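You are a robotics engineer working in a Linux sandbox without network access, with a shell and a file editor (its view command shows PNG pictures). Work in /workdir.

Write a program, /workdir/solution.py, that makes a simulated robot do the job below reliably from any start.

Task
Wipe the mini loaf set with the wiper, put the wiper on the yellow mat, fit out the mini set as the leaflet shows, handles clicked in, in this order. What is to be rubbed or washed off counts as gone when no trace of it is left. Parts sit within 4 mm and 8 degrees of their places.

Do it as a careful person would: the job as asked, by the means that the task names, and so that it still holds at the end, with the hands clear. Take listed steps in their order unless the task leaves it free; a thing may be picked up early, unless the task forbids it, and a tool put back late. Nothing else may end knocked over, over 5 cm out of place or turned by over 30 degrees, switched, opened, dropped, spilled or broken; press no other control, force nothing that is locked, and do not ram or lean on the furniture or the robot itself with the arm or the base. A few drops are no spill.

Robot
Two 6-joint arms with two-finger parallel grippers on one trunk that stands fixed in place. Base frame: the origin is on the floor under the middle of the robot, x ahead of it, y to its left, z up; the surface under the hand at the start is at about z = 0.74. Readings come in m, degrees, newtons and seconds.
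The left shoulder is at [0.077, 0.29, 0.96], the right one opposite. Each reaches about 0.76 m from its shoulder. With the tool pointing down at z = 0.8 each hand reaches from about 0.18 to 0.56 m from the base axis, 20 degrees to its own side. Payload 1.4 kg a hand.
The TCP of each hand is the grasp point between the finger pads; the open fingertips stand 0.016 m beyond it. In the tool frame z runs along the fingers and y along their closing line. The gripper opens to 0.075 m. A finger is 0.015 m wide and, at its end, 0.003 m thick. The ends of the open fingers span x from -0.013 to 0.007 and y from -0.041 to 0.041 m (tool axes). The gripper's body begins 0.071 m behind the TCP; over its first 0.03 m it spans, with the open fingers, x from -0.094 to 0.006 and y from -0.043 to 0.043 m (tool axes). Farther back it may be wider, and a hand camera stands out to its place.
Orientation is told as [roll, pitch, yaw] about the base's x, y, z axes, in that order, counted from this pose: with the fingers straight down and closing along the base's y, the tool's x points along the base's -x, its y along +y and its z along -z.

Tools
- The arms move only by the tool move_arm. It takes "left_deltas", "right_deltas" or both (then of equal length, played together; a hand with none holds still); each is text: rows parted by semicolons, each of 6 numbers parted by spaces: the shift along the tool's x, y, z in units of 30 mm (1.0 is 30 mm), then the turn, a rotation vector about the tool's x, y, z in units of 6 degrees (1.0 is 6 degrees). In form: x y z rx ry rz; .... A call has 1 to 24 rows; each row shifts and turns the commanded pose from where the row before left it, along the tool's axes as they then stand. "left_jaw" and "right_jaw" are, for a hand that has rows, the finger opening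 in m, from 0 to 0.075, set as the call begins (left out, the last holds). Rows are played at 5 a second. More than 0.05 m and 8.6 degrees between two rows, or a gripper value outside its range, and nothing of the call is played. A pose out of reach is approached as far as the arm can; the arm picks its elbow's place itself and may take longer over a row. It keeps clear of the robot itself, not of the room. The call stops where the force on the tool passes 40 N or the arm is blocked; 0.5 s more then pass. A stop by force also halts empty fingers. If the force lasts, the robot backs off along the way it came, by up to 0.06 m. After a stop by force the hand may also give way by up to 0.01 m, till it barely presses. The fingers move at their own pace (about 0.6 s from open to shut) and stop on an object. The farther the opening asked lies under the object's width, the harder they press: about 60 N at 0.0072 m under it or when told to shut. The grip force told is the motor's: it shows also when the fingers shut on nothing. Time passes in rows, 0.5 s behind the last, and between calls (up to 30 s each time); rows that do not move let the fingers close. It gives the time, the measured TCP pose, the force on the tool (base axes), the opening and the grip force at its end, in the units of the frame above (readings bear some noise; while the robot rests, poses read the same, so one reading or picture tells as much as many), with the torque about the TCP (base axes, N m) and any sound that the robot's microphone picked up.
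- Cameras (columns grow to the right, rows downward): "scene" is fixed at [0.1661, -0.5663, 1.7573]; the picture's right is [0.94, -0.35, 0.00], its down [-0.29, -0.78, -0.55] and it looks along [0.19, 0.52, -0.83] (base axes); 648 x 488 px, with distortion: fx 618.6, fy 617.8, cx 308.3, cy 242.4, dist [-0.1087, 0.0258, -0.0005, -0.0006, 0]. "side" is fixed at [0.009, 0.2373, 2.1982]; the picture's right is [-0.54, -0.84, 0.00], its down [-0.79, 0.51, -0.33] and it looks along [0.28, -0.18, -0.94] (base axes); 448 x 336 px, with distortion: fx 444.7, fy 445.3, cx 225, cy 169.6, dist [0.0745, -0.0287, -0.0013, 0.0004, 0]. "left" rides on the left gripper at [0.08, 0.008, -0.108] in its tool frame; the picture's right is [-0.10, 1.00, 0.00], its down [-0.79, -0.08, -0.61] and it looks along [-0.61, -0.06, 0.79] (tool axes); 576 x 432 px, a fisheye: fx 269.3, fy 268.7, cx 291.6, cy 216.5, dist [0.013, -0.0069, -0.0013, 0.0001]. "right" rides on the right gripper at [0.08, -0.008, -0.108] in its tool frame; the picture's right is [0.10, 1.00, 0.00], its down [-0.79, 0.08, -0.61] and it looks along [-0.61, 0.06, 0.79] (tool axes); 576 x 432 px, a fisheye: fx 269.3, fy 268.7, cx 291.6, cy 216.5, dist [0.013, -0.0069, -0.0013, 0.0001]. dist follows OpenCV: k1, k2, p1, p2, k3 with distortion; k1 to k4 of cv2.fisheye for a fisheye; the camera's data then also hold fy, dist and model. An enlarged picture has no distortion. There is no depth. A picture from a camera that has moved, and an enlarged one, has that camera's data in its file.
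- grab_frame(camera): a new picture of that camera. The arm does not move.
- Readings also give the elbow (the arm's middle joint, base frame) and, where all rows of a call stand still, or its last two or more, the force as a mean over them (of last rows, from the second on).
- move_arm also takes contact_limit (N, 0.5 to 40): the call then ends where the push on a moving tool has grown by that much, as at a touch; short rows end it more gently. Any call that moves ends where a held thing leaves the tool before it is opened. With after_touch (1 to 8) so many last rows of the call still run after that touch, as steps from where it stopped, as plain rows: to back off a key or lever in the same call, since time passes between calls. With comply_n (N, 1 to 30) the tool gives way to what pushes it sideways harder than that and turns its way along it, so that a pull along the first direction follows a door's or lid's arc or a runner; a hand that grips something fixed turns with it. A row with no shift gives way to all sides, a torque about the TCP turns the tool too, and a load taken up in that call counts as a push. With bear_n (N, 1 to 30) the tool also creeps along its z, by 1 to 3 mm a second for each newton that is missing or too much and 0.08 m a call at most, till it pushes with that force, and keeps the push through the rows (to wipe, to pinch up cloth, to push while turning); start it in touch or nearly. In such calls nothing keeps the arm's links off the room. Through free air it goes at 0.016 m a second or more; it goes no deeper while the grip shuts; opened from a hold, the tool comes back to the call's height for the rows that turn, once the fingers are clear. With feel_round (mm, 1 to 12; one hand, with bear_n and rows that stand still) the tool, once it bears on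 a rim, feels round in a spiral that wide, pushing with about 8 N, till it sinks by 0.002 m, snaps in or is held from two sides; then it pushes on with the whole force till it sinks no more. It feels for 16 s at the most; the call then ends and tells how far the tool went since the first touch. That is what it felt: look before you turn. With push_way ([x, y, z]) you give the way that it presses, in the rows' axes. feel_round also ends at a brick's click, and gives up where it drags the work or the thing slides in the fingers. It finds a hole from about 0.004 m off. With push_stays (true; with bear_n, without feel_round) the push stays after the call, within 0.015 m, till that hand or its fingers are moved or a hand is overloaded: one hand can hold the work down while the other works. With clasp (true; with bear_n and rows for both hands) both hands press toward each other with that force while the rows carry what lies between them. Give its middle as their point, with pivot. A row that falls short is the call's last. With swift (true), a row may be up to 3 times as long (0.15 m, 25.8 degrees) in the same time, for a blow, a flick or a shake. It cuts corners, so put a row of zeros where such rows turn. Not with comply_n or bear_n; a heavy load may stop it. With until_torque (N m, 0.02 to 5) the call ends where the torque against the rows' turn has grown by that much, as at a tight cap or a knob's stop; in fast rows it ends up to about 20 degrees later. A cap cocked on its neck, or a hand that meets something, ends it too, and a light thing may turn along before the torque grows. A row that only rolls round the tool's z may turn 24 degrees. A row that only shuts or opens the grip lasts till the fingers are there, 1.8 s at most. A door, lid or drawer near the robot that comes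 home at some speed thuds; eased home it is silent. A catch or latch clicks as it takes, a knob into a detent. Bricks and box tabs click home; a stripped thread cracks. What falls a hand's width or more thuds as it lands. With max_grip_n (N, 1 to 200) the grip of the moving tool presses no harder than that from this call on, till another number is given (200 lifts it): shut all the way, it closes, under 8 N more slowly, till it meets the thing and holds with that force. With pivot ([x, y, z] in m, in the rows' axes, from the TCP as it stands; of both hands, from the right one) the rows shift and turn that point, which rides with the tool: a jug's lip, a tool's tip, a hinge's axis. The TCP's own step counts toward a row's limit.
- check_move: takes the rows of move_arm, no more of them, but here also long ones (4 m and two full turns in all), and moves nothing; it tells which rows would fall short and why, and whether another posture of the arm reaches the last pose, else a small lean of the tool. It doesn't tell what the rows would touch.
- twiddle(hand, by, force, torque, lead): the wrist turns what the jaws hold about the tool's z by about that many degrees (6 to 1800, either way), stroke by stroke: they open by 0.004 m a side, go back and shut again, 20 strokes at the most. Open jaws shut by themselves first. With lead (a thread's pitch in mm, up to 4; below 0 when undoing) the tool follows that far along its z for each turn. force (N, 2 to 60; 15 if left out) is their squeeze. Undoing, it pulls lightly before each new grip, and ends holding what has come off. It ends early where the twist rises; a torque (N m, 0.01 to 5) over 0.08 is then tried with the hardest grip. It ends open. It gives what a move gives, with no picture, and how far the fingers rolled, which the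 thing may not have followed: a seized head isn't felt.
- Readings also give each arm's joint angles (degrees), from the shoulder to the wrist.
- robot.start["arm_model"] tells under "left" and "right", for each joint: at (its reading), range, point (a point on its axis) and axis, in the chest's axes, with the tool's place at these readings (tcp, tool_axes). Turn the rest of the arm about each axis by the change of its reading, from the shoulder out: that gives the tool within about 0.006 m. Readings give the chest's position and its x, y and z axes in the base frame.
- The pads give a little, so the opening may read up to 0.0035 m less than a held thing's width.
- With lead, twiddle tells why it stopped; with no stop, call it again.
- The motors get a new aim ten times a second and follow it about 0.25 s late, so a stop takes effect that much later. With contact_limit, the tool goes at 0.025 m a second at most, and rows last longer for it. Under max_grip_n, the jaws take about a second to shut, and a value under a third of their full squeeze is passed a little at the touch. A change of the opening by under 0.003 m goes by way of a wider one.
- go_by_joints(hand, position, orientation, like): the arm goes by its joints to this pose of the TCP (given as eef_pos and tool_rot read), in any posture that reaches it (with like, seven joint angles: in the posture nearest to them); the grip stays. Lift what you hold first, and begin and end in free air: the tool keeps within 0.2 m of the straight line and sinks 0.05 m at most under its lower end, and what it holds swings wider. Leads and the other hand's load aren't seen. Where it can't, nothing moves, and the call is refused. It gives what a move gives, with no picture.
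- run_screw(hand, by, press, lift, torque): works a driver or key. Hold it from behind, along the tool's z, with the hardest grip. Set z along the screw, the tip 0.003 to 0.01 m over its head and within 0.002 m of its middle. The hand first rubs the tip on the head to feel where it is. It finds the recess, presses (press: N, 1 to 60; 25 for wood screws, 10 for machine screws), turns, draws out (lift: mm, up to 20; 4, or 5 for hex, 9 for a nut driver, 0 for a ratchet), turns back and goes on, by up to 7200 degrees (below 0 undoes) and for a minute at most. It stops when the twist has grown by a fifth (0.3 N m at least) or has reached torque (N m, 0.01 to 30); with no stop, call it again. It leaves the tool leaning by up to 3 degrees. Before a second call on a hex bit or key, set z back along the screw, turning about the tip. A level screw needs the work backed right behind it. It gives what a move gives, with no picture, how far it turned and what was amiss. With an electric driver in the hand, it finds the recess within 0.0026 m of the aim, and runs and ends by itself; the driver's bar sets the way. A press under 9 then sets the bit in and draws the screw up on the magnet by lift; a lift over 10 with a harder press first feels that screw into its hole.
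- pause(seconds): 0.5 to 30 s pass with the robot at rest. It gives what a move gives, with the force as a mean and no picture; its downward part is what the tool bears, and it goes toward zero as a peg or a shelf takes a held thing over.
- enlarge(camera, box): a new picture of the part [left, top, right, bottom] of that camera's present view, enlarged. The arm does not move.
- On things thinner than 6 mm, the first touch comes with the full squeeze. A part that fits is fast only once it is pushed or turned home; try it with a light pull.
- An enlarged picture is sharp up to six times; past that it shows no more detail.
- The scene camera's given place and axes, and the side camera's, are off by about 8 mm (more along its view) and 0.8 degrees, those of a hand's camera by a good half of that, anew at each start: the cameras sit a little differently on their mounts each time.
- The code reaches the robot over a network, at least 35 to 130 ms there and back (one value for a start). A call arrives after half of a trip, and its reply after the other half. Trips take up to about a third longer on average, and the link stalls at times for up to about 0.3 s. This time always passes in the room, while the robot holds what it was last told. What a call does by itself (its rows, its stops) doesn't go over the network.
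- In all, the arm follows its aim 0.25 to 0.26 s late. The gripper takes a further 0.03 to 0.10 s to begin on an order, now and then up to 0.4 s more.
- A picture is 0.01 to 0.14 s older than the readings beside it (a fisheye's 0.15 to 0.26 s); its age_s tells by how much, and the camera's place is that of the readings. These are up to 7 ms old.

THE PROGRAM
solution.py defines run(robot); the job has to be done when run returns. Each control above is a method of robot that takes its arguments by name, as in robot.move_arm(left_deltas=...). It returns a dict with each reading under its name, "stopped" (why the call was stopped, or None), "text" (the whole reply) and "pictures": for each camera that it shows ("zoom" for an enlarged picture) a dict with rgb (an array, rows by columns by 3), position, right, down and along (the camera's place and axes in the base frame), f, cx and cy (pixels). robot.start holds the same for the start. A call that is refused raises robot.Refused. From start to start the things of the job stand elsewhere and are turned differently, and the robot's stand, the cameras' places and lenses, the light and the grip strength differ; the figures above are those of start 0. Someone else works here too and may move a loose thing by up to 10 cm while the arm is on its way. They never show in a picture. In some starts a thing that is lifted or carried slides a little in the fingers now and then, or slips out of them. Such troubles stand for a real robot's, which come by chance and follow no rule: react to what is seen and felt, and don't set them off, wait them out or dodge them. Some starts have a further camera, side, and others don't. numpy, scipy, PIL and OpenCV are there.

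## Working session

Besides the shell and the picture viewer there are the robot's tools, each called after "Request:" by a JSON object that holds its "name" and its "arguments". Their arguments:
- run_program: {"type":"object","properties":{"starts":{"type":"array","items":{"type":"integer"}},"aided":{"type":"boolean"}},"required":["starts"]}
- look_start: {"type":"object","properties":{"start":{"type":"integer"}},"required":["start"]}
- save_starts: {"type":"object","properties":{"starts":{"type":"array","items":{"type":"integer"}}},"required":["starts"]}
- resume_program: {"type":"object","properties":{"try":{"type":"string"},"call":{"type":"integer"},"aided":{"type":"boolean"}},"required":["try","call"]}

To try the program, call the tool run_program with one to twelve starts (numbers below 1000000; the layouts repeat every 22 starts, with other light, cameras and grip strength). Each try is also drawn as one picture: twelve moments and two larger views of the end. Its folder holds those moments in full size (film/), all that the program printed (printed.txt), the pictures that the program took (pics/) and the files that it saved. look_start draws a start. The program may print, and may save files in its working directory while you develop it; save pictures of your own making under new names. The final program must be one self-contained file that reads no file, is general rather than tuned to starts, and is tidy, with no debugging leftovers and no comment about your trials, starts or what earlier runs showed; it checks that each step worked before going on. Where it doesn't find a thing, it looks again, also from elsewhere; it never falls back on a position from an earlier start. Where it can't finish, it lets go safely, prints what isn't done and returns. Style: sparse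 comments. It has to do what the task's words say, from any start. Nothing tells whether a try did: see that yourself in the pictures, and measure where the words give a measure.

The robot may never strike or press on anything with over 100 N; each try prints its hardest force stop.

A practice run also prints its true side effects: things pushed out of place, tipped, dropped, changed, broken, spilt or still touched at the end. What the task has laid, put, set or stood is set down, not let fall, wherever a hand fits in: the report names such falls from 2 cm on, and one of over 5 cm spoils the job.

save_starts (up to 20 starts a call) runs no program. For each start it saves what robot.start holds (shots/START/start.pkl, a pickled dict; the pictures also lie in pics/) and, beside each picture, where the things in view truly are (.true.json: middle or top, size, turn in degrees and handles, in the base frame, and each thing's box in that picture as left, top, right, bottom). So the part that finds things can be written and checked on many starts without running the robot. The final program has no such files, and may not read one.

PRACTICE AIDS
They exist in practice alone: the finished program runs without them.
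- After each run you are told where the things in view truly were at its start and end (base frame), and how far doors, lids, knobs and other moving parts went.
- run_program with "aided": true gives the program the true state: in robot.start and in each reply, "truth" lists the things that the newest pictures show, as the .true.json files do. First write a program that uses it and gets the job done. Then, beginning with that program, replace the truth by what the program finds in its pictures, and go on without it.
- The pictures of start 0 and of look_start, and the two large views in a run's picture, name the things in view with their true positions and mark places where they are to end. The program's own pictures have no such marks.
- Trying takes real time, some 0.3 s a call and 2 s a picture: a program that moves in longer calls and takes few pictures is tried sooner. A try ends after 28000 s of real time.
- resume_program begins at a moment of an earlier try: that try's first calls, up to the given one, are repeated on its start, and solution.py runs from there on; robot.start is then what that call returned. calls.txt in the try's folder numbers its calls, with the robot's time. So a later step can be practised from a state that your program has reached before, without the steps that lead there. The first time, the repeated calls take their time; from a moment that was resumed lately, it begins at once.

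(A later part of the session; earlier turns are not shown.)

Request:
{"name": "run_program", "arguments": {"starts": [0,1,5,8,9,10,12,13,15,16,19,20]}}

```text
start 0: the program ran to its end; ended at 531 s after 365 calls; force stops 0; side effects: none; picture: runs/020_start0/film.png
truly, at the start (base frame, m): wiper middle [0.384, -0.266, 0.751]; mini loaf set middle [0.54, 0.01, 0.772], turned -90.0 degrees; yellow mat top [0.385, -0.268, 0.744], turned -90.0 degrees; pierced false floor middle [0.332, 0.114, 0.752], turned -90.0 degrees; tin divider middle [0.522, -0.224, 0.764], turned -90.0 degrees; mini sliding lid middle [0.335, 0.29, 0.755], turned -164.0 degrees; pierced false floor middle [0.342, 0.006, 0.752], turned -101.0 degrees; tin divider middle [0.56, -0.224, 0.764], turned -90.0 degrees; mini sliding lid middle [0.471, 0.281, 0.755], turned 170.0 degrees; pierced false floor middle [0.356, -0.094, 0.752], turned -86.0 degrees; tin divider middle [0.598, -0.224, 0.764], turned -90.0 degrees; mini sliding lid middle [0.647, 0.319, 0.755], turned -114.0 degrees; carrying handle middle [0.56, -0.294, 0.778], turned -90.0 degrees; carrying handle middle [0.56, -0.336, 0.778], turned -90.0 degrees; five-hole plate middle [0.385, -0.485, 0.748], turned -65.0 degrees; red spacer middle [0.325, -0.615, 0.752], turned 180.0 degrees
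truly, at the end (base frame, m): wiper middle [0.384, -0.266, 0.751]; mini loaf set middle [0.54, 0.01, 0.772], turned -90.0 degrees; yellow mat top [0.385, -0.268, 0.744], turned -90.0 degrees; pierced false floor middle [0.541, -0.087, 0.76], turned -90.0 degrees; tin divider middle [0.55, 0.009, 0.768], turned -92.0 degrees; mini sliding lid middle [0.331, 0.116, 0.755], turned -158.0 degrees; pierced false floor middle [0.541, 0.108, 0.76], turned -90.0 degrees; tin divider middle [0.557, 0.009, 0.768], turned -92.0 degrees; mini sliding lid middle [0.471, 0.281, 0.755], turned 170.0 degrees; pierced false floor middle [0.538, 0.01, 0.76], turned -91.0 degrees; tin divider middle [0.542, -0.089, 0.775], turned -90.0 degrees; mini sliding lid middle [0.647, 0.319, 0.755], turned -114.0 degrees; carrying handle middle [0.56, -0.294, 0.778], turned -90.0 degrees; carrying handle middle [0.56, -0.336, 0.778], turned -90.0 degrees; red spacer middle [0.325, -0.615, 0.752], turned 180.0 degrees; five-hole plate middle [0.385, -0.485, 0.748], turned -65.0 degrees
END <function run.<locals>.<lambda> at 0x7f0c476adc60>

start 1: the program ran to its end; ended at 806 s after 493 calls; force stops 0; side effects: none; picture: runs/020_start1/film.png
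truly, at the start (base frame, m): wiper middle [0.384, -0.216, 0.751]; mini loaf set middle [0.54, 0.06, 0.772], turned -90.0 degrees; yellow mat top [0.385, -0.218, 0.744], turned -90.0 degrees; pierced false floor middle [0.354, 0.171, 0.752], turned -86.0 degrees; tin divider middle [0.522, -0.174, 0.764], turned -90.0 degrees; mini sliding lid middle [0.324, 0.307, 0.755], turned -176.0 degrees; pierced false floor middle [0.361, 0.059, 0.752], turned -96.0 degrees; tin divider middle [0.56, -0.174, 0.764], turned -90.0 degrees; mini sliding lid middle [0.452, 0.339, 0.755], turned 179.0 degrees; pierced false floor middle [0.339, -0.039, 0.752], turned -89.0 degrees; tin divider middle [0.598, -0.174, 0.764], turned -90.0 degrees; mini sliding lid middle [0.658, 0.372, 0.755], turned 179.0 degrees; carrying handle middle [0.56, -0.244, 0.778], turned -90.0 degrees; carrying handle middle [0.56, -0.286, 0.778], turned -90.0 degrees; red spacer middle [0.325, -0.565, 0.752], turned 180.0 degrees; five-hole plate middle [0.385, -0.435, 0.748], turned -65.0 degrees
truly, at the end (base frame, m): wiper middle [0.384, -0.216, 0.751]; mini loaf set middle [0.541, 0.061, 0.772], turned -90.0 degrees; yellow mat top [0.385, -0.218, 0.744], turned -90.0 degrees; pierced false floor middle [0.543, -0.035, 0.76], turned -90.0 degrees; tin divider middle [0.541, 0.16, 0.775], turned -91.0 degrees; mini sliding lid middle [0.54, 0.061, 0.805], turned -90.0 degrees; pierced false floor middle [0.541, 0.06, 0.76], turned -90.0 degrees; tin divider middle [0.539, 0.062, 0.775], turned -90.0 degrees; mini sliding lid middle [0.541, 0.159, 0.805], turned -90.0 degrees; pierced false floor middle [0.542, 0.159, 0.76], turned -91.0 degrees; tin divider middle [0.542, -0.038, 0.775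], turned -90.0 degrees; mini sliding lid middle [0.666, 0.371, 0.755], turned -180.0 degrees; carrying handle middle [0.54, -0.091, 0.798], turned -90.0 degrees; carrying handle middle [0.542, 0.213, 0.798], turned -90.0 degrees; red spacer middle [0.325, -0.565, 0.752], turned 180.0 degrees; short silver post middle [0.37, -0.625, 0.771], turned 180.0 degrees
END <function run.<locals>.<lambda> at 0x7f5a98ca9c60>

start 5: the program ran to its end; ended at 528 s after 373 calls; force stops 0; side effects: none; picture: runs/020_start5/film.png
truly, at the start (base frame, m): wiper middle [0.384, -0.266, 0.751]; mini loaf set middle [0.54, 0.01, 0.772], turned -90.0 degrees; yellow mat top [0.385, -0.268, 0.744], turned -90.0 degrees; pierced false floor middle [0.347, 0.115, 0.752], turned 89.0 degrees; tin divider middle [0.522, -0.224, 0.764], turned -90.0 degrees; mini sliding lid middle [0.343, 0.293, 0.755], turned -173.0 degrees; pierced false floor middle [0.344, 0.038, 0.752], turned -90.0 degrees; tin divider middle [0.56, -0.224, 0.764], turned -90.0 degrees; mini sliding lid middle [0.458, 0.302, 0.755], turned -175.0 degrees; pierced false floor middle [0.357, -0.106, 0.754], turned 58.0 degrees; tin divider middle [0.598, -0.224, 0.764], turned -90.0 degrees; mini sliding lid middle [0.65, 0.269, 0.755], turned 73.0 degrees; carrying handle middle [0.56, -0.294, 0.778], turned -90.0 degrees; carrying handle middle [0.56, -0.336, 0.778], turned -90.0 degrees; five-hole plate middle [0.385, -0.485, 0.748], turned -65.0 degrees; red spacer middle [0.325, -0.615, 0.752], turned 180.0 degrees
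truly, at the end (base frame, m): wiper middle [0.384, -0.266, 0.751]; mini loaf set middle [0.54, 0.01, 0.772], turned -90.0 degrees; yellow mat top [0.385, -0.268, 0.744], turned -90.0 degrees; pierced false floor middle [0.541, -0.089, 0.76], turned 90.0 degrees; tin divider middle [0.54, 0.109, 0.775], turned -90.0 degrees; mini sliding lid middle [0.337, 0.116, 0.755], turned -158.0 degrees; pierced false floor middle [0.542, 0.009, 0.76], turned -90.0 degrees; tin divider middle [0.541, 0.011, 0.775], turned -90.0 degrees; mini sliding lid middle [0.458, 0.302, 0.755], turned -175.0 degrees; pierced false floor middle [0.541, 0.108, 0.76], turned 90.0 degrees; tin divider middle [0.541, -0.087, 0.775], turned -90.0 degrees; mini sliding lid middle [0.65, 0.269, 0.755], turned 73.0 degrees; carrying handle middle [0.56, -0.294, 0.778], turned -90.0 degrees; carrying handle middle [0.56, -0.336, 0.778], turned -90.0 degrees; red spacer middle [0.325, -0.615, 0.752], turned 180.0 degrees; five-hole plate middle [0.385, -0.485, 0.748], turned -65.0 degrees
END <function run.<locals>.<lambda> at 0x7f40b704dc60>

start 8: the program ran to its end; ended at 549 s after 353 calls; force stops 0; side effects: ls lid2 is still touched; picture: runs/020_start8/film.png
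truly, at the start (base frame, m): wiper middle [0.384, -0.216, 0.751]; mini loaf set middle [0.54, 0.06, 0.772], turned -90.0 degrees; yellow mat top [0.385, -0.218, 0.744], turned -90.0 degrees; pierced false floor middle [0.344, 0.151, 0.752], turned -100.0 degrees; tin divider middle [0.522, -0.174, 0.764], turned -90.0 degrees; mini sliding lid middle [0.32, 0.308, 0.755], turned -8.0 degrees; pierced false floor middle [0.36, 0.047, 0.752], turned -88.0 degrees; tin divider middle [0.56, -0.174, 0.764], turned -90.0 degrees; mini sliding lid middle [0.433, 0.333, 0.755], turned -178.0 degrees; pierced false floor middle [0.357, -0.048, 0.752], turned -88.0 degrees; tin divider middle [0.598, -0.174, 0.764], turned -90.0 degrees; mini sliding lid middle [0.662, 0.378, 0.755], turned -79.0 degrees; carrying handle middle [0.56, -0.244, 0.778], turned -90.0 degrees; carrying handle middle [0.56, -0.286, 0.778], turned -90.0 degrees; red spacer middle [0.325, -0.565, 0.752], turned 180.0 degrees; five-hole plate middle [0.385, -0.435, 0.748], turned -65.0 degrees
truly, at the end (base frame, m): wiper middle [0.384, -0.216, 0.751]; mini loaf set middle [0.541, 0.059, 0.772], turned -90.0 degrees; yellow mat top [0.385, -0.218, 0.744], turned -90.0 degrees; pierced false floor middle [0.543, -0.038, 0.76], turned -89.0 degrees; tin divider middle [0.542, 0.156, 0.775], turned -90.0 degrees; mini sliding lid middle [0.541, 0.158, 0.805], turned -90.0 degrees; pierced false floor middle [0.543, 0.059, 0.76], turned -90.0 degrees; tin divider middle [0.542, 0.06, 0.775], turned -90.0 degrees; mini sliding lid middle [0.54, 0.059, 0.805], turned -90.0 degrees; pierced false floor middle [0.542, 0.156, 0.76], turned -90.0 degrees; tin divider middle [0.542, -0.038, 0.775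], turned -89.0 degrees; mini sliding lid middle [0.387, -0.042, 0.813], turned -90.0 degrees; carrying handle middle [0.56, -0.244, 0.778], turned -90.0 degrees; carrying handle middle [0.56, -0.286, 0.778], turned -90.0 degrees; red spacer middle [0.325, -0.565, 0.752], turned 180.0 degrees; short silver post middle [0.37, -0.625, 0.771], turned 180.0 degrees
END fit_lids

start 9: the program ran to its end; ended at 832 s after 471 calls; force stops 0; side effects: none; picture: runs/020_start9/film.png
truly, at the start (base frame, m): wiper middle [0.384, -0.166, 0.751]; mini loaf set middle [0.54, 0.11, 0.772], turned -90.0 degrees; yellow mat top [0.385, -0.168, 0.744], turned -90.0 degrees; pierced false floor middle [0.36, 0.223, 0.752], turned -91.0 degrees; tin divider middle [0.522, -0.124, 0.764], turned -90.0 degrees; mini sliding lid middle [0.304, 0.361, 0.755], turned 176.0 degrees; pierced false floor middle [0.358, 0.13, 0.752], turned -95.0 degrees; tin divider middle [0.56, -0.124, 0.764], turned -90.0 degrees; mini sliding lid middle [0.425, 0.396, 0.755], turned -180.0 degrees; pierced false floor middle [0.348, -0.007, 0.754], turned 124.0 degrees; tin divider middle [0.598, -0.124, 0.764], turned -90.0 degrees; mini sliding lid middle [0.692, 0.405, 0.755], turned 108.0 degrees; carrying handle middle [0.56, -0.194, 0.778], turned -90.0 degrees; carrying handle middle [0.56, -0.236, 0.778], turned -90.0 degrees; red spacer middle [0.325, -0.515, 0.752], turned 180.0 degrees; five-hole plate middle [0.385, -0.385, 0.748], turned -65.0 degrees
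truly, at the end (base frame, m): wiper middle [0.384, -0.166, 0.751]; mini loaf set middle [0.541, 0.109, 0.772], turned -90.0 degrees; yellow mat top [0.385, -0.168, 0.744], turned -90.0 degrees; pierced false floor middle [0.542, 0.208, 0.76], turned -90.0 degrees; tin divider middle [0.541, 0.206, 0.775], turned -90.0 degrees; mini sliding lid middle [0.54, 0.109, 0.805], turned -90.0 degrees; pierced false floor middle [0.542, 0.11, 0.76], turned -90.0 degrees; tin divider middle [0.541, 0.108, 0.775], turned -90.0 degrees; mini sliding lid middle [0.541, 0.207, 0.805], turned -90.0 degrees; pierced false floor middle [0.543, 0.01, 0.76], turned 90.0 degrees; tin divider middle [0.543, 0.011, 0.775], turned -90.0 degrees; mini sliding lid middle [0.686, 0.406, 0.755], turned 110.0 degrees; carrying handle middle [0.542, 0.261, 0.798], turned -90.0 degrees; carrying handle middle [0.541, -0.043, 0.798], turned -90.0 degrees; red spacer middle [0.325, -0.515, 0.752], turned 180.0 degrees; short silver post middle [0.37, -0.575, 0.771], turned 180.0 degrees
END <function run.<locals>.<lambda> at 0x7f1c0e7f5c60>

start 10: the program ran to its end; ended at 671 s after 430 calls; force stops 0; side effects: none; picture: runs/020_start10/film.png
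truly, at the start (base frame, m): wiper middle [0.384, -0.216, 0.751]; mini loaf set middle [0.54, 0.06, 0.772], turned -90.0 degrees; yellow mat top [0.385, -0.218, 0.744], turned -90.0 degrees; pierced false floor middle [0.362, 0.168, 0.752], turned -87.0 degrees; tin divider middle [0.522, -0.174, 0.764], turned -90.0 degrees; mini sliding lid middle [0.33, 0.353, 0.755], turned 176.0 degrees; pierced false floor middle [0.359, 0.077, 0.752], turned -79.0 degrees; tin divider middle [0.56, -0.174, 0.764], turned -90.0 degrees; mini sliding lid middle [0.448, 0.325, 0.755], turned -174.0 degrees; pierced false floor middle [0.346, -0.026, 0.752], turned -85.0 degrees; tin divider middle [0.598, -0.174, 0.764], turned -90.0 degrees; mini sliding lid middle [0.564, 0.34, 0.755], turned -175.0 degrees; carrying handle middle [0.56, -0.244, 0.778], turned -90.0 degrees; carrying handle middle [0.56, -0.286, 0.778], turned -90.0 degrees; red spacer middle [0.325, -0.565, 0.752], turned 180.0 degrees; five-hole plate middle [0.385, -0.435, 0.748], turned -65.0 degrees
truly, at the end (base frame, m): wiper middle [0.384, -0.216, 0.751]; mini loaf set middle [0.54, 0.061, 0.772], turned -91.0 degrees; yellow mat top [0.385, -0.218, 0.744], turned -90.0 degrees; pierced false floor middle [0.542, 0.06, 0.76], turned -91.0 degrees; tin divider middle [0.543, 0.159, 0.775], turned -91.0 degrees; mini sliding lid middle [0.538, -0.037, 0.805], turned -91.0 degrees; pierced false floor middle [0.543, 0.158, 0.76], turned -91.0 degrees; tin divider middle [0.54, 0.062, 0.775], turned -91.0 degrees; mini sliding lid middle [0.54, 0.158, 0.805], turned -91.0 degrees; pierced false floor middle [0.541, -0.037, 0.76], turned -91.0 degrees; tin divider middle [0.541, -0.036, 0.775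], turned -93.0 degrees; mini sliding lid middle [0.539, 0.06, 0.805], turned -91.0 degrees; carrying handle middle [0.538, -0.091, 0.798], turned -90.0 degrees; carrying handle middle [0.542, 0.212, 0.798], turned -91.0 degrees; red spacer middle [0.325, -0.565, 0.752], turned 180.0 degrees; short silver post middle [0.37, -0.625, 0.771], turned 180.0 degrees
END <function run.<locals>.<lambda> at 0x7f3397475c60>

start 12: the program ran to its end; ended at 688 s after 399 calls; force stops 0; side effects: none; picture: runs/020_start12/film.png
truly, at the start (base frame, m): wiper middle [0.384, -0.116, 0.751]; mini loaf set middle [0.54, 0.16, 0.772], turned -90.0 degrees; yellow mat top [0.385, -0.118, 0.744], turned -90.0 degrees; pierced false floor middle [0.36, 0.242, 0.752], turned 89.0 degrees; tin divider middle [0.522, -0.074, 0.764], turned -90.0 degrees; mini sliding lid middle [0.341, 0.451, 0.755], turned 172.0 degrees; pierced false floor middle [0.365, 0.122, 0.752], turned 72.0 degrees; tin divider middle [0.56, -0.074, 0.764], turned -90.0 degrees; mini sliding lid middle [0.46, 0.429, 0.755], turned -177.0 degrees; pierced false floor middle [0.356, 0.02, 0.752], turned 95.0 degrees; tin divider middle [0.598, -0.074, 0.764], turned -90.0 degrees; mini sliding lid middle [0.64, 0.457, 0.755], turned 70.0 degrees; carrying handle middle [0.56, -0.144, 0.778], turned -90.0 degrees; carrying handle middle [0.56, -0.186, 0.778], turned -90.0 degrees; red spacer middle [0.325, -0.465, 0.752], turned 180.0 degrees; short silver post middle [0.37, -0.525, 0.771], turned 180.0 degrees
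truly, at the end (base frame, m): wiper middle [0.384, -0.116, 0.751]; mini loaf set middle [0.542, 0.159, 0.772], turned -90.0 degrees; yellow mat top [0.385, -0.118, 0.744], turned -90.0 degrees; pierced false floor middle [0.542, 0.06, 0.76], turned 90.0 degrees; tin divider middle [0.543, 0.256, 0.775], turned -90.0 degrees; mini sliding lid middle [0.541, 0.158, 0.805], turned -90.0 degrees; pierced false floor middle [0.544, 0.158, 0.76], turned 90.0 degrees; tin divider middle [0.544, 0.159, 0.775], turned -90.0 degrees; mini sliding lid middle [0.541, 0.257, 0.805], turned -90.0 degrees; pierced false floor middle [0.542, 0.256, 0.76], turned 90.0 degrees; tin divider middle [0.598, -0.074, 0.764], turned -90.0 degrees; mini sliding lid middle [0.649, 0.458, 0.755], turned 71.0 degrees; carrying handle middle [0.542, 0.311, 0.798], turned -90.0 degrees; carrying handle middle [0.542, 0.007, 0.798], turned -90.0 degrees; red spacer middle [0.325, -0.465, 0.752], turned 180.0 degrees; short silver post middle [0.37, -0.525, 0.771], turned 180.0 degrees
END <function run.<locals>.<lambda> at 0x7fb16064dc60>

start 13: the program ran to its end; ended at 664 s after 412 calls; force stops 0; side effects: none; picture: runs/020_start13/film.png
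truly, at the start (base frame, m): wiper middle [0.384, -0.216, 0.751]; mini loaf set middle [0.54, 0.06, 0.772], turned -90.0 degrees; yellow mat top [0.385, -0.218, 0.744], turned -90.0 degrees; pierced false floor middle [0.349, 0.163, 0.752], turned -80.0 degrees; tin divider middle [0.522, -0.174, 0.764], turned -90.0 degrees; mini sliding lid middle [0.327, 0.321, 0.755], turned -177.0 degrees; pierced false floor middle [0.349, 0.074, 0.752], turned -93.0 degrees; tin divider middle [0.56, -0.174, 0.764], turned -90.0 degrees; mini sliding lid middle [0.447, 0.35, 0.755], turned -176.0 degrees; pierced false floor middle [0.358, -0.05, 0.752], turned -77.0 degrees; tin divider middle [0.598, -0.174, 0.764], turned -90.0 degrees; mini sliding lid middle [0.578, 0.345, 0.755], turned -173.0 degrees; carrying handle middle [0.56, -0.244, 0.778], turned -90.0 degrees; carrying handle middle [0.56, -0.286, 0.778], turned -90.0 degrees; red spacer middle [0.325, -0.565, 0.752], turned 180.0 degrees; five-hole plate middle [0.385, -0.435, 0.748], turned -65.0 degrees
truly, at the end (base frame, m): wiper middle [0.384, -0.216, 0.751]; mini loaf set middle [0.541, 0.061, 0.772], turned -90.0 degrees; yellow mat top [0.385, -0.218, 0.744], turned -90.0 degrees; pierced false floor middle [0.542, 0.06, 0.76], turned -91.0 degrees; tin divider middle [0.543, 0.158, 0.775], turned -90.0 degrees; mini sliding lid middle [0.54, 0.158, 0.805], turned -90.0 degrees; pierced false floor middle [0.542, -0.036, 0.76], turned -91.0 degrees; tin divider middle [0.541, 0.061, 0.775], turned -91.0 degrees; mini sliding lid middle [0.54, 0.06, 0.805], turned -90.0 degrees; pierced false floor middle [0.542, 0.16, 0.76], turned -90.0 degrees; tin divider middle [0.598, -0.174, 0.764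], turned -90.0 degrees; mini sliding lid middle [0.539, -0.037, 0.805], turned -90.0 degrees; carrying handle middle [0.54, -0.091, 0.798], turned -90.0 degrees; carrying handle middle [0.542, 0.213, 0.798], turned -90.0 degrees; red spacer middle [0.325, -0.565, 0.752], turned 180.0 degrees; short silver post middle [0.37, -0.625, 0.771], turned 180.0 degrees
END <function run.<locals>.<lambda> at 0x7f5fc5c4dc60>

start 15: the program ran to its end; ended at 650 s after 427 calls; force stops 0; side effects: none; picture: runs/020_start15/film.png
truly, at the start (base frame, m): wiper middle [0.384, -0.216, 0.751]; mini loaf set middle [0.54, 0.06, 0.772], turned -90.0 degrees; yellow mat top [0.385, -0.218, 0.744], turned -90.0 degrees; pierced false floor middle [0.358, 0.147, 0.752], turned -83.0 degrees; tin divider middle [0.522, -0.174, 0.764], turned -90.0 degrees; mini sliding lid middle [0.324, 0.317, 0.755], turned 159.0 degrees; pierced false floor middle [0.353, 0.046, 0.752], turned -93.0 degrees; tin divider middle [0.56, -0.174, 0.764], turned -90.0 degrees; mini sliding lid middle [0.453, 0.357, 0.755], turned 180.0 degrees; pierced false floor middle [0.345, -0.036, 0.752], turned -91.0 degrees; tin divider middle [0.598, -0.174, 0.764], turned -90.0 degrees; mini sliding lid middle [0.579, 0.329, 0.755], turned -178.0 degrees; carrying handle middle [0.56, -0.244, 0.778], turned -90.0 degrees; carrying handle middle [0.56, -0.286, 0.778], turned -90.0 degrees; red spacer middle [0.325, -0.565, 0.752], turned -180.0 degrees; five-hole plate middle [0.385, -0.435, 0.748], turned -65.0 degrees
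truly, at the end (base frame, m): wiper middle [0.384, -0.216, 0.751]; mini loaf set middle [0.541, 0.061, 0.772], turned -90.0 degrees; yellow mat top [0.385, -0.218, 0.744], turned -90.0 degrees; pierced false floor middle [0.54, 0.16, 0.76], turned -90.0 degrees; tin divider middle [0.541, 0.159, 0.775], turned -90.0 degrees; mini sliding lid middle [0.54, 0.159, 0.805], turned -90.0 degrees; pierced false floor middle [0.541, -0.035, 0.76], turned -90.0 degrees; tin divider middle [0.54, 0.062, 0.775], turned -90.0 degrees; mini sliding lid middle [0.54, 0.062, 0.805], turned -90.0 degrees; pierced false floor middle [0.541, 0.063, 0.76], turned -90.0 degrees; tin divider middle [0.54, -0.036, 0.775], turned -90.0 degrees; mini sliding lid middle [0.539, -0.036, 0.805], turned -90.0 degrees; carrying handle middle [0.54, -0.091, 0.798], turned -90.0 degrees; carrying handle middle [0.542, 0.213, 0.798], turned -90.0 degrees; red spacer middle [0.325, -0.565, 0.752], turned -180.0 degrees; short silver post middle [0.37, -0.625, 0.771], turned -180.0 degrees
END <function run.<locals>.<lambda> at 0x7f4f8d7b9c60>

start 16: the program ran to its end; ended at 681 s after 419 calls; force stops 0; side effects: none; picture: runs/020_start16/film.png
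truly, at the start (base frame, m): wiper middle [0.384, -0.266, 0.751]; mini loaf set middle [0.54, 0.01, 0.772], turned -90.0 degrees; yellow mat top [0.385, -0.268, 0.744], turned -90.0 degrees; pierced false floor middle [0.343, 0.129, 0.752], turned -80.0 degrees; tin divider middle [0.522, -0.224, 0.764], turned -90.0 degrees; mini sliding lid middle [0.327, 0.301, 0.755], turned -180.0 degrees; pierced false floor middle [0.355, 0.01, 0.752], turned -89.0 degrees; tin divider middle [0.56, -0.224, 0.764], turned -90.0 degrees; mini sliding lid middle [0.447, 0.289, 0.755], turned -170.0 degrees; pierced false floor middle [0.345, -0.103, 0.752], turned -85.0 degrees; tin divider middle [0.598, -0.224, 0.764], turned -90.0 degrees; mini sliding lid middle [0.653, 0.297, 0.755], turned 79.0 degrees; carrying handle middle [0.56, -0.294, 0.778], turned -90.0 degrees; carrying handle middle [0.56, -0.336, 0.778], turned -90.0 degrees; five-hole plate middle [0.385, -0.485, 0.748], turned -65.0 degrees; red spacer middle [0.325, -0.615, 0.752], turned 180.0 degrees
truly, at the end (base frame, m): wiper middle [0.384, -0.266, 0.751]; mini loaf set middle [0.541, 0.01, 0.772], turned -90.0 degrees; yellow mat top [0.385, -0.268, 0.744], turned -90.0 degrees; pierced false floor middle [0.543, 0.108, 0.76], turned -90.0 degrees; tin divider middle [0.542, 0.107, 0.775], turned -90.0 degrees; mini sliding lid middle [0.54, 0.011, 0.805], turned -90.0 degrees; pierced false floor middle [0.539, 0.012, 0.76], turned -90.0 degrees; tin divider middle [0.545, 0.009, 0.775], turned -90.0 degrees; mini sliding lid middle [0.541, 0.109, 0.805], turned -90.0 degrees; pierced false floor middle [0.543, -0.087, 0.76], turned -90.0 degrees; tin divider middle [0.543, -0.088, 0.775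], turned -89.0 degrees; mini sliding lid middle [0.718, 0.34, 0.755], turned 69.0 degrees; carrying handle middle [0.541, -0.142, 0.798], turned -90.0 degrees; carrying handle middle [0.541, 0.162, 0.798], turned -90.0 degrees; red spacer middle [0.325, -0.615, 0.752], turned 180.0 degrees; five-hole plate middle [0.385, -0.485, 0.748], turned -65.0 degrees
END <function run.<locals>.<lambda> at 0x7f9baf1bdc60>

start 19: the program ran to its end; ended at 630 s after 395 calls; force stops 0; side effects: none; picture: runs/020_start19/film.png
truly, at the start (base frame, m): wiper middle [0.384, -0.216, 0.751]; mini loaf set middle [0.54, 0.06, 0.772], turned -90.0 degrees; yellow mat top [0.385, -0.218, 0.744], turned -90.0 degrees; pierced false floor middle [0.352, 0.168, 0.752], turned -79.0 degrees; tin divider middle [0.522, -0.174, 0.764], turned -90.0 degrees; mini sliding lid middle [0.335, 0.314, 0.755], turned -169.0 degrees; pierced false floor middle [0.352, 0.077, 0.752], turned 88.0 degrees; tin divider middle [0.56, -0.174, 0.764], turned -90.0 degrees; mini sliding lid middle [0.47, 0.348, 0.755], turned -177.0 degrees; pierced false floor middle [0.354, -0.024, 0.752], turned -102.0 degrees; tin divider middle [0.598, -0.174, 0.764], turned -90.0 degrees; mini sliding lid middle [0.66, 0.38, 0.755], turned 88.0 degrees; carrying handle middle [0.56, -0.244, 0.778], turned -90.0 degrees; carrying handle middle [0.56, -0.286, 0.778], turned -90.0 degrees; five-hole plate middle [0.385, -0.435, 0.748], turned -65.0 degrees
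truly, at the end (base frame, m): wiper middle [0.384, -0.216, 0.751]; mini loaf set middle [0.541, 0.062, 0.772], turned -90.0 degrees; yellow mat top [0.385, -0.218, 0.744], turned -90.0 degrees; pierced false floor middle [0.542, 0.063, 0.76], turned -90.0 degrees; tin divider middle [0.542, 0.16, 0.775], turned -90.0 degrees; mini sliding lid middle [0.54, 0.159, 0.805], turned -90.0 degrees; pierced false floor middle [0.542, 0.159, 0.76], turned 90.0 degrees; tin divider middle [0.541, 0.062, 0.775], turned -90.0 degrees; mini sliding lid middle [0.54, 0.061, 0.805], turned -90.0 degrees; pierced false floor middle [0.543, -0.037, 0.76], turned -91.0 degrees; tin divider middle [0.543, -0.036, 0.775], turned -91.0 degrees; mini sliding lid middle [0.663, 0.38, 0.755], turned 88.0 degrees; carrying handle middle [0.542, -0.09, 0.798], turned -90.0 degrees; carrying handle middle [0.541, 0.214, 0.798], turned -90.0 degrees; red spacer middle [0.325, -0.565, 0.752], turned 180.0 degrees; short silver post middle [0.37, -0.625, 0.771], turned 180.0 degrees
END <function run.<locals>.<lambda> at 0x7f0d3b7b5c60>

start 20: the program ran to its end; ended at 498 s after 352 calls; force stops 0; side effects: none; picture: runs/020_start20/film.png
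truly, at the start (base frame, m): wiper middle [0.384, -0.316, 0.751]; mini loaf set middle [0.54, -0.04, 0.772], turned -90.0 degrees; yellow mat top [0.385, -0.318, 0.744], turned -90.0 degrees; pierced false floor middle [0.339, 0.084, 0.752], turned -87.0 degrees; tin divider middle [0.522, -0.274, 0.764], turned -90.0 degrees; mini sliding lid middle [0.327, 0.221, 0.755], turned -175.0 degrees; pierced false floor middle [0.354, -0.025, 0.752], turned -88.0 degrees; tin divider middle [0.56, -0.274, 0.764], turned -90.0 degrees; mini sliding lid middle [0.487, 0.222, 0.755], turned -175.0 degrees; pierced false floor middle [0.396, -0.158, 0.754], turned 18.0 degrees; tin divider middle [0.598, -0.274, 0.764], turned -90.0 degrees; mini sliding lid middle [0.657, 0.273, 0.755], turned 70.0 degrees; carrying handle middle [0.56, -0.344, 0.778], turned -90.0 degrees; carrying handle middle [0.56, -0.386, 0.778], turned -90.0 degrees; five-hole plate middle [0.385, -0.535, 0.748], turned -65.0 degrees; red spacer middle [0.325, -0.665, 0.752], turned 180.0 degrees
truly, at the end (base frame, m): wiper middle [0.384, -0.316, 0.751]; mini loaf set middle [0.54, -0.04, 0.772], turned -90.0 degrees; yellow mat top [0.385, -0.318, 0.744], turned -90.0 degrees; pierced false floor middle [0.542, 0.058, 0.76], turned -90.0 degrees; tin divider middle [0.541, 0.059, 0.775], turned -90.0 degrees; mini sliding lid middle [0.327, 0.119, 0.755], turned -158.0 degrees; pierced false floor middle [0.541, -0.039, 0.76], turned -90.0 degrees; tin divider middle [0.54, -0.04, 0.775], turned -90.0 degrees; mini sliding lid middle [0.487, 0.222, 0.755], turned -175.0 degrees; pierced false floor middle [0.54, -0.138, 0.76], turned 90.0 degrees; tin divider middle [0.54, -0.139, 0.775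], turned -90.0 degrees; mini sliding lid middle [0.657, 0.273, 0.755], turned 70.0 degrees; carrying handle middle [0.56, -0.344, 0.778], turned -90.0 degrees; carrying handle middle [0.56, -0.386, 0.778], turned -90.0 degrees; red spacer middle [0.325, -0.665, 0.752], turned 180.0 degrees; five-hole plate middle [0.385, -0.535, 0.748], turned -65.0 degrees
END <function run.<locals>.<lambda> at 0x7f29a10adc60>
```

```bash
cd /workdir; for s in 0 1 5 8 9 10 12 13 15 16 19 20; do echo "== $s"; grep -E "SLIPPED|FAILED|GIVEN|notsits|TEXT|DRAG|NOSEE.* z (div|lid|fal|han)" runs/020_start$s/log.txt | grep -v "heard: snap'" | cut -c1-165 | awk '{k=$3 $4 $5 $6; c[k]++; if (c[k]<=3) print}'; done
```

```text
== 0
118 204s NOSEE right z divider s 0.83 t 0.83 n 53 off 6.1 [-0.9  0.2  0.7  1.2 -0.8  1.2] [v118_58]
128 216s NOSEE right z divider s 0.41 t 0.41 n 43 off 2.7 [-0.8  0.5  0.7  0.  -6.4 -1.4] [v128_61]
129 216s snap notsits [v129_62]
136 234s NOSEE left z divider s 0.27 t 0.27 n 45 off 3.1 [ 0.  -0.2  0.4 -0.  -7.2 -2.4] [v136_65]
136 234s GIVEN UP divider
162 274s NOSEE right z divider s 0.41 t 0.41 n 47 off 3.0 [-1.3 -0.2 -0.1 -0.   0.3  0.6] [v162_75]
217 361s TEXT ["right hand out of reach, approached as far as the arm can: row 1 (row 1: the arm would meet the robot's body; short by 0.015 m and 1.0 degrees)"]
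218 362s TEXT ["right hand out of reach, approached as far as the arm can: row 1 (row 1: the arm would meet the robot's body; short by 0.025 m and 1.0 degrees)"]
282 430s FAILED fit_lids Stuck('a lid does not go to its place')
362 526s FAILED fit_handles Stuck('a handle does not go to its place')
== 1
73 134s NOSEE left z false floor s 0.86 t 0.86 n 10 off 1.8 [ 1.7 -0.   0.5 -0.1  0.2  0.3] [v073_41]
74 134s snap notsits [v074_42]
179 294s NOSEE right z divider s 0.35 t 0.35 n 66 off 0.6 [ 0.1  0.3 -0.1 -0.   0.1  0.1] [v179_84]
293 458s DRAG left 2.060904044206167 [10.    0.   13.64] 45.0 [661.55 374.96] [571.55 374.96] -91.24919888321962 -91.24919888321962
304 478s NOSEE left z lid s 0.29 t 0.29 n 151 off 0.6 [ 0.4  2.  -0.2 -0.1  0.   0.8] [v304_132]
308 487s DRAG left 2.060904044206167 [10.    0.   13.64] 45.0 [663.6  374.72] [573.6  374.72] -90.74221960109955 -90.74221960109955
319 509s NOSEE left z lid s 0.26 t 0.25 n 154 off 1.0 [-2.8  4.5  0.1  0.  -0.1  0.4] [v319_139]
323 517s DRAG left 2.060904044206167 [10.    0.   13.64] 45.0 [663.74 374.86] [573.74 374.86] -90.52215038045873 -90.52215038045873
334 538s NOSEE left z lid s 0.31 t 0.37 n 154 off 0.7 [-1.3  4.7  0.   0.   0.   0.7] [v334_146]
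368 609s DRAG left 2.06242106882735 [10.    0.   13.64] 45.0 [666.82 374.7 ] [576.82 374.7 ] -89.76502120551804 -89.76502120551804
383 639s DRAG left 2.0677742038509472 [10.    0.   13.64] 45.0 [667.64 374.6 ] [577.64 374.6 ] -89.6338485815994 -89.6338485815994
398 670s DRAG left 2.0771008970065576 [10.    0.   13.64] 45.0 [668.49 374.57] [578.49 374.57] -89.46038027962945 -89.46038027962945
413 701s FAILED fit_lids Stuck('a lid does not go to its place')
== 5
221 359s TEXT ["right hand out of reach, approached as far as the arm can: row 8 (row 8: the arm would meet the robot's body; short by 0.003 m and 0.0 degrees)"]
225 363s TEXT ["right hand out of reach, approached as far as the arm can: row 1 (row 1: the arm would meet the robot's body; short by 0.016 m and 0.0 degrees)"]
226 363s TEXT ["right hand out of reach, approached as far as the arm can: row 1 (row 1: the arm would meet the robot's body; short by 0.024 m and 1.0 degrees)"]
290 430s FAILED fit_lids Stuck('a lid does not go to its place')
370 522s FAILED fit_handles Stuck('a handle does not go to its place')
== 8
152 250s snap notsits [v152_71]
182 300s NOSEE right z divider s 0.52 t 0.52 n 66 off 1.6 [-0.4 -0.5  0.4 -0.1 -0.3 -0.1] [v182_85]
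276 436s DRAG left 1.3363694915628352 [10.    0.   13.09] 38.0 [661.63 378.33] [601.63 348.33] 11.102481041182019 11.102481041182019
353 549s FAILED fit_lids Stuck('a lid does not go on')
== 9
207 333s NOSEE left z lid s 0.75 t 0.35 n 160 off 2.0 [-2.8 -2.   1.5  0.1  0.1  0.1] [v207_92]
215 347s NOSEE left z lid s 0.76 t 0.37 n 160 off 1.9 [-2.7 -1.9  1.3  0.1  0.1  0.2] [v215_96]
223 360s NOSEE left z lid s 0.76 t 0.34 n 160 off 1.4 [-0.2  0.   0.6  0.  -0.  -0.1] [v223_100]
291 460s DRAG left 4.727297373212431 [-20.     0.    13.64] 45.0 [687.91 410.68] [507.91 380.68] -162.0257829945326 -132.0257829945326
306 493s DRAG left 4.510126037525381 [-20.     0.    13.64] 45.0 [678.08 409.51] [498.08 409.51] -160.81837118265182 -130.81837118265182
321 528s DRAG left 4.472990111756695 [-20.     0.    13.64] 45.0 [677.49 409.61] [467.49 349.61] -160.71988030066703 -160.71988030066703
336 564s DRAG left 4.510126037525381 [-20.     0.    13.64] 45.0 [678.65 409.91] [498.65 409.91] -160.70186892391146 -130.70186892391146
351 598s DRAG left 4.510126037525381 [-20.     0.    13.64] 45.0 [678.87 409.98] [498.87 409.98] -160.63858107925276 -130.63858107925276
411 742s FAILED fit_lids Stuck('a lid does not go to its place')
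== 10
101 181s NOSEE right z false floor s 0.91 t 0.91 n 11 off 0.7 [0.1 0.  0.4 0.  0.1 0. ] [v101_50]
102 181s snap notsits [v102_51]
152 252s snap notsits [v152_71]
254 412s NOSEE left z lid s 0.13 t 0.02 n 163 off 1.8 [-1.9  3.7  0.4 -0.  -0.   2.6] [v254_112]
397 628s TEXT ['heard: pop']
== 12
144 227s FAILED fit_dividers Stuck('no way to bring a divider')
148 235s NOSEE left z lid s 0.77 t 0.22 n 161 off 0.6 [ 0.1  0.2  0.1  0.  -0.  -0. ] [v148_73]
218 337s DRAG left 3.010126037525381 [-20.     0.    13.64] 45.0 [639.7  461.59] [489.7  461.59] 160.94428239073062 160.94428239073062
229 358s NOSEE left z lid s 0.14 t 0.30 n 119 off 3.7 [-4.9 28.8  0.8 -0.   0.1 -3. ] [v229_104]
233 366s DRAG left 3.010126037525381 [-20.     0.    13.64] 45.0 [641.55 462.07] [491.55 462.07] 161.0662498648939 161.0662498648939
244 390s NOSEE left z lid s 0.13 t 0.29 n 128 off 3.9 [-10.2  31.1   0.2  -0.    0.   -4.2] [v244_111]
248 398s DRAG left 3.010126037525381 [-20.     0.    13.64] 45.0 [643.02 462.4 ] [493.02 462.4 ] 161.19573333606192 161.19573333606192
338 597s FAILED fit_lids Stuck('a lid does not go to its place')
== 13
100 183s NOSEE right z false floor s 0.86 t 0.86 n 10 off 0.7 [ 0.7 -0.   0.2  0.   0.1 -0. ] [v100_50]
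101 183s snap notsits [v101_51]
178 296s FAILED fit_dividers Stuck('no way to bring a divider')
184 311s NOSEE left z lid s 0.34 t 0.01 n 160 off 3.9 [15.1 -3.1  0.6  0.1  0.1  0.2] [v184_83]
192 328s NOSEE left z lid s 0.72 t 0.20 n 160 off 1.1 [-0.   0.4  0.3  0.1 -0.  -0. ] [v192_87]
296 487s NOSEE left z lid s 0.76 t 0.38 n 163 off 0.9 [ 0.5 -1.6 -0.3 -0.  -0.1  0.4] [v296_129]
== 15
74 140s NOSEE left z false floor s 0.80 t 0.80 n 8 off 1.3 [ 1.   0.   0.4 -0.1  0.1  0.5] [v074_42]
75 140s snap notsits [v075_43]
181 294s NOSEE right z divider s 0.52 t 0.52 n 66 off 3.3 [-0.9 -0.7 -0.   0.1  0.2 -0.7] [v181_85]
== 16
178 297s NOSEE right z divider s 0.43 t 0.43 n 66 off 2.3 [ 0.6 -0.2 -0.1  0.   0.6 -0.4] [v178_83]
328 517s DRAG left 3.583267554174941 [-20.     0.    13.64] 45.0 [654.6  304.32] [474.6  334.32] 169.00713106526968 169.00713106526968
334 535s NOSEE left z lid s 0.14 t 0.28 n 115 off 4.4 [-10.   12.8   0.8  -0.    0.1   2.8] [v334_146]
338 545s DRAG left 4.75577060400753 [10.    0.   13.64] 45.0 [718.57 347.19] [478.57 317.19] 159.52244216473647 159.52244216473647
342 557s NOSEE left z lid s 0.75 t 0.39 n 166 off 1.8 [-0.9 -1.9 -0.3 -0.   0.3  0.1] [v342_149]
346 566s DRAG left 4.755952437181565 [10.    0.   13.64] 45.0 [718.57 347.2 ] [478.57 317.2 ] 159.52440140556905 159.52440140556905
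357 592s NOSEE left z lid s 0.08 t 0.09 n 158 off 2.6 [  7.2 -18.    0.6  -0.    0.   -3.8] [v357_155]
360 600s GIVEN UP lid
== 19
73 135s NOSEE left z false floor s 0.81 t 0.81 n 11 off 1.8 [ 1.6  0.   0.4 -0.   0.4  0.3] [v073_42]
74 135s snap notsits [v074_43]
204 330s NOSEE left z lid s 0.79 t 0.40 n 160 off 0.7 [0.2 0.3 0.1 0.  0.  0. ] [v204_94]
251 400s NOSEE left z lid s 0.75 t 0.28 n 163 off 0.7 [ 0.1  0.2  0.3  0.  -0.  -0. ] [v251_112]
305 478s DRAG left 4.39420392879954 [-20.     0.    13.64] 45.0 [664.11 381.48] [454.11 381.48] 178.08989117561913 178.08989117561913
316 503s NOSEE left z lid s 0.11 t 0.34 n 106 off 2.8 [21.5  7.1 -0.2  0.  -0.1  3.8] [v316_139]
320 510s DRAG left 4.404657287525381 [-20.     0.    13.64] 45.0 [665.89 381.61] [425.89 381.61] 178.1015322419093 178.1015322419093
335 545s GIVEN UP lid
== 20
9 10s NOSEE scene z false floor s 0.57 t 0.57 n 231 off 6.5 [-1.5  0.6  2.3 -0.1 -1.2 -0.2] [v009_4]
10 10s NOSEE scene z false floor s 0.58 t 0.58 n 231 off 6.7 [-2.4  0.9  2.5 -0.1 -1.2 -0.2] [v010_5]
199 324s TEXT ["right hand out of reach, approached as far as the arm can: row 8 (row 8: the arm would meet the robot's body; short by 0.009 m and 1.0 degrees)"]
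203 329s TEXT ["right hand out of reach, approached as far as the arm can: row 1 (row 1: the arm would meet the robot's body; short by 0.016 m and 1.0 degrees)"]
204 330s TEXT ["right hand out of reach, approached as far as the arm can: row 1 (row 1: the arm would meet the robot's body; short by 0.026 m and 1.0 degrees)"]
268 399s FAILED fit_lids Stuck('a lid does not go to its place')
349 493s FAILED fit_handles Stuck('a handle does not go to its place')
```

```bash
cd /workdir; for s in 1 8 9 12 16 19; do echo "== $s"; grep -E "DRAG|drag" runs/020_start$s/log.txt | head -6| cut -c1-165; done; grep -n -A14 "DRAG" runs/020_start16/log.txt | head -40 | cut -c1-170
```

```text
== 1
293 458s DRAG left 2.060904044206167 [10.    0.   13.64] 45.0 [661.55 374.96] [571.55 374.96] -91.24919888321962 -91.24919888321962
299 473s drag press [-0.7  0.3  2.9] [12.53 -0.42 -0.76]
300 475s dragged [5.1 0.6 0.7] [14.59  1.72 -9.22]
308 487s DRAG left 2.060904044206167 [10.    0.   13.64] 45.0 [663.6  374.72] [573.6  374.72] -90.74221960109955 -90.74221960109955
314 504s drag press [-1.5 -0.6  2.2] [12.07  1.26 -0.06]
315 506s dragged [ 3.5 -0.2  0.9] [ 9.65  0.66 -9.52]
== 8
276 436s DRAG left 1.3363694915628352 [10.    0.   13.09] 38.0 [661.63 378.33] [601.63 348.33] 11.102481041182019 11.102481041182019
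282 454s drag press [-6.5 -0.9  4.3] [10.9   1.74 -1.58]
283 456s dragged [5.5 0.7 1.2] [19.67  2.51 -0.16]
== 9
291 460s DRAG left 4.727297373212431 [-20.     0.    13.64] 45.0 [687.91 410.68] [507.91 380.68] -162.0257829945326 -132.0257829945326
297 478s drag press [-3.1  0.1  4.2] [12.46  1.32 -1.1 ]
298 482s dragged [2.6 0.3 0.2] [11.69  2.31 -9.44]
306 493s DRAG left 4.510126037525381 [-20.     0.    13.64] 45.0 [678.08 409.51] [498.08 409.51] -160.81837118265182 -130.81837118265182
312 514s drag press [0.9 1.  1.6] [12.45  0.99 -0.23]
313 518s dragged [ 2.3 -0.4  0.8] [14.28  0.02 -8.51]
== 12
218 337s DRAG left 3.010126037525381 [-20.     0.    13.64] 45.0 [639.7  461.59] [489.7  461.59] 160.94428239073062 160.94428239073062
224 352s drag press [-1.9 -1.5  1.8] [11.48  4.86 -0.54]
225 356s dragged [2.4 0.6 0.4] [15.15  2.84 -8.73]
233 366s DRAG left 3.010126037525381 [-20.     0.    13.64] 45.0 [641.55 462.07] [491.55 462.07] 161.0662498648939 161.0662498648939
239 384s drag press [-2.1  0.   3.2] [12.94  2.57 -0.56]
240 387s dragged [3.3 1.  0.6] [14.25  3.33 -8.64]
== 16
328 517s DRAG left 3.583267554174941 [-20.     0.    13.64] 45.0 [654.6  304.32] [474.6  334.32] 169.00713106526968 169.00713106526968
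338 545s DRAG left 4.75577060400753 [10.    0.   13.64] 45.0 [718.57 347.19] [478.57 317.19] 159.52244216473647 159.52244216473647
346 566s DRAG left 4.755952437181565 [10.    0.   13.64] 45.0 [718.57 347.2 ] [478.57 317.2 ] 159.52440140556905 159.52440140556905
352 584s drag press [-2.7  0.2  3.7] [12.34 -0.03 -0.98]
353 589s dragged [1.1 1.4 0.7] [ 13.05   0.31 -10.1 ]
== 19
305 478s DRAG left 4.39420392879954 [-20.     0.    13.64] 45.0 [664.11 381.48] [454.11 381.48] 178.08989117561913 178.08989117561913
311 496s drag press [-2.7  0.   2.2] [13.19  2.97 -0.44]
312 500s dragged [2.  0.5 0.9] [13.76  3.09 -8.87]
320 510s DRAG left 4.404657287525381 [-20.     0.    13.64] 45.0 [665.89 381.61] [425.89 381.61] 178.1015322419093 178.1015322419093
326 529s drag press [-4.2 -0.5  1.4] [13.03  2.6  -0.69]
327 534s dragged [2.8 0.5 0.1] [13.51  2.67 -8.66]
300:328 517s DRAG left 3.583267554174941 [-20.     0.    13.64] 45.0 [654.6  304.32] [474.6  334.32] 169.00713106526968 169.00713106526968
301-328 517s travel right lifts [0] [ 160. -525.  980.]
302-330 529s travel left lifts [0] [663.12 302.66 809.88]
303-333 535s see left w loaf set s 0.56 t 0.56 n 41 off 2.2 [-2.1  0.9 -0.9  0.2  0.3  0.1] [v333_144]
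304-333 535s NOSEE left w lid s 0.17 t 0.34 n 119 off 4.3 [-7.6 13.5  1.1 -0.   0.2  2.6] [v333_145]
305-334 535s NOSEE left z lid s 0.14 t 0.28 n 115 off 4.4 [-10.   12.8   0.8  -0.    0.1   2.8] [v334_146]
306-334 535s travel left lifts [0] [160. 525. 980.]
307-338 545s search scene lid 0.79 [718.58 347.12] 160
308-338 545s see scene z lid s 0.86 t 0.66 n 165 off 0.1 [ 0.  -0.  -0.1  0.   0.  -0. ] [v338_147]
309-338 545s ROUTE none
310:338 545s DRAG left 4.75577060400753 [10.    0.   13.64] 45.0 [718.57 347.19] [478.57 317.19] 159.52244216473647 159.52244216473647
311-338 545s travel left lifts [0] [698.91 346.   809.94]
312-341 557s NOSEE left w lid s 0.70 t 0.28 n 156 off 1.3 [-0.7 -1.6 -0.3  0.1  0.3  0.1] [v341_148]
313-342 557s NOSEE left z lid s 0.75 t 0.39 n 166 off 1.8 [-0.9 -1.9 -0.3 -0.   0.3  0.1] [v342_149]
314-342 557s travel left lifts [0] [160. 525. 980.]
315-346 566s search scene lid 0.79 [718.58 347.14] 160
316-346 566s see scene z lid s 0.86 t 0.66 n 165 off 0.1 [ 0. -0. -0. -0.  0. -0.] [v346_150]
317-346 566s ROUTE none
318:346 566s DRAG left 4.755952437181565 [10.    0.   13.64] 45.0 [718.57 347.2 ] [478.57 317.2 ] 159.52440140556905 159.52440140556905
319-346 566s travel left lifts [0] [698.91 346.   809.94]
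320-349 579s NOSEE left w lid s 0.71 t 0.32 n 156 off 1.3 [-0.8 -1.5 -0.1  0.1  0.3  0.1] [v349_151]
321-350 579s see left z lid s 0.75 t 0.42 n 166 off 1.7 [-0.9 -1.7 -0.2  0.   0.3  0.1] [v350_152]
322-352 584s drag press [-2.7  0.2  3.7] [12.34 -0.03 -0.98]
323-353 589s dragged [1.1 1.4 0.7] [ 13.05   0.31 -10.1 ]
324-356 592s see left w loaf set s 0.44 t 0.44 n 99 off 1.3 [-0.6  0.2 -0.4  0.1  0.3  0.1] [v356_153]
325-356 592s NOSEE left w lid s 0.10 t 0.26 n 148 off 2.9 [  6.7 -22.5  -0.4   0.1  -0.    3.6] [v356_154]
326-357 592s NOSEE left z lid s 0.08 t 0.09 n 158 off 2.6 [  7.2 -18.    0.6  -0.    0.   -3.8] [v357_155]
327-357 592s travel left lifts [0] [160. 525. 980.]
328-360 600s GIVEN UP lid
329-360 600s CHECKPOINT fit_lids
330-360 600s ROUTE handle right [3.1, 1.2] direct from [ 563.59 -328.88  743.64] 0 tip [ 5.85  7.07 53.53] dir [ 0.47  0.62 -0.62] slant 0 0 to [  0.  151.9  24.7] 0
331-360 600s travel right lifts [0] [ 562.01 -363.6   838.99]
332-363 608s see right w loaf set s 0.58 t 0.58 n 215 off 0.8 [-0.1 -0.1 -0.7 -0.2  0.   0.1] [v363_156]
```

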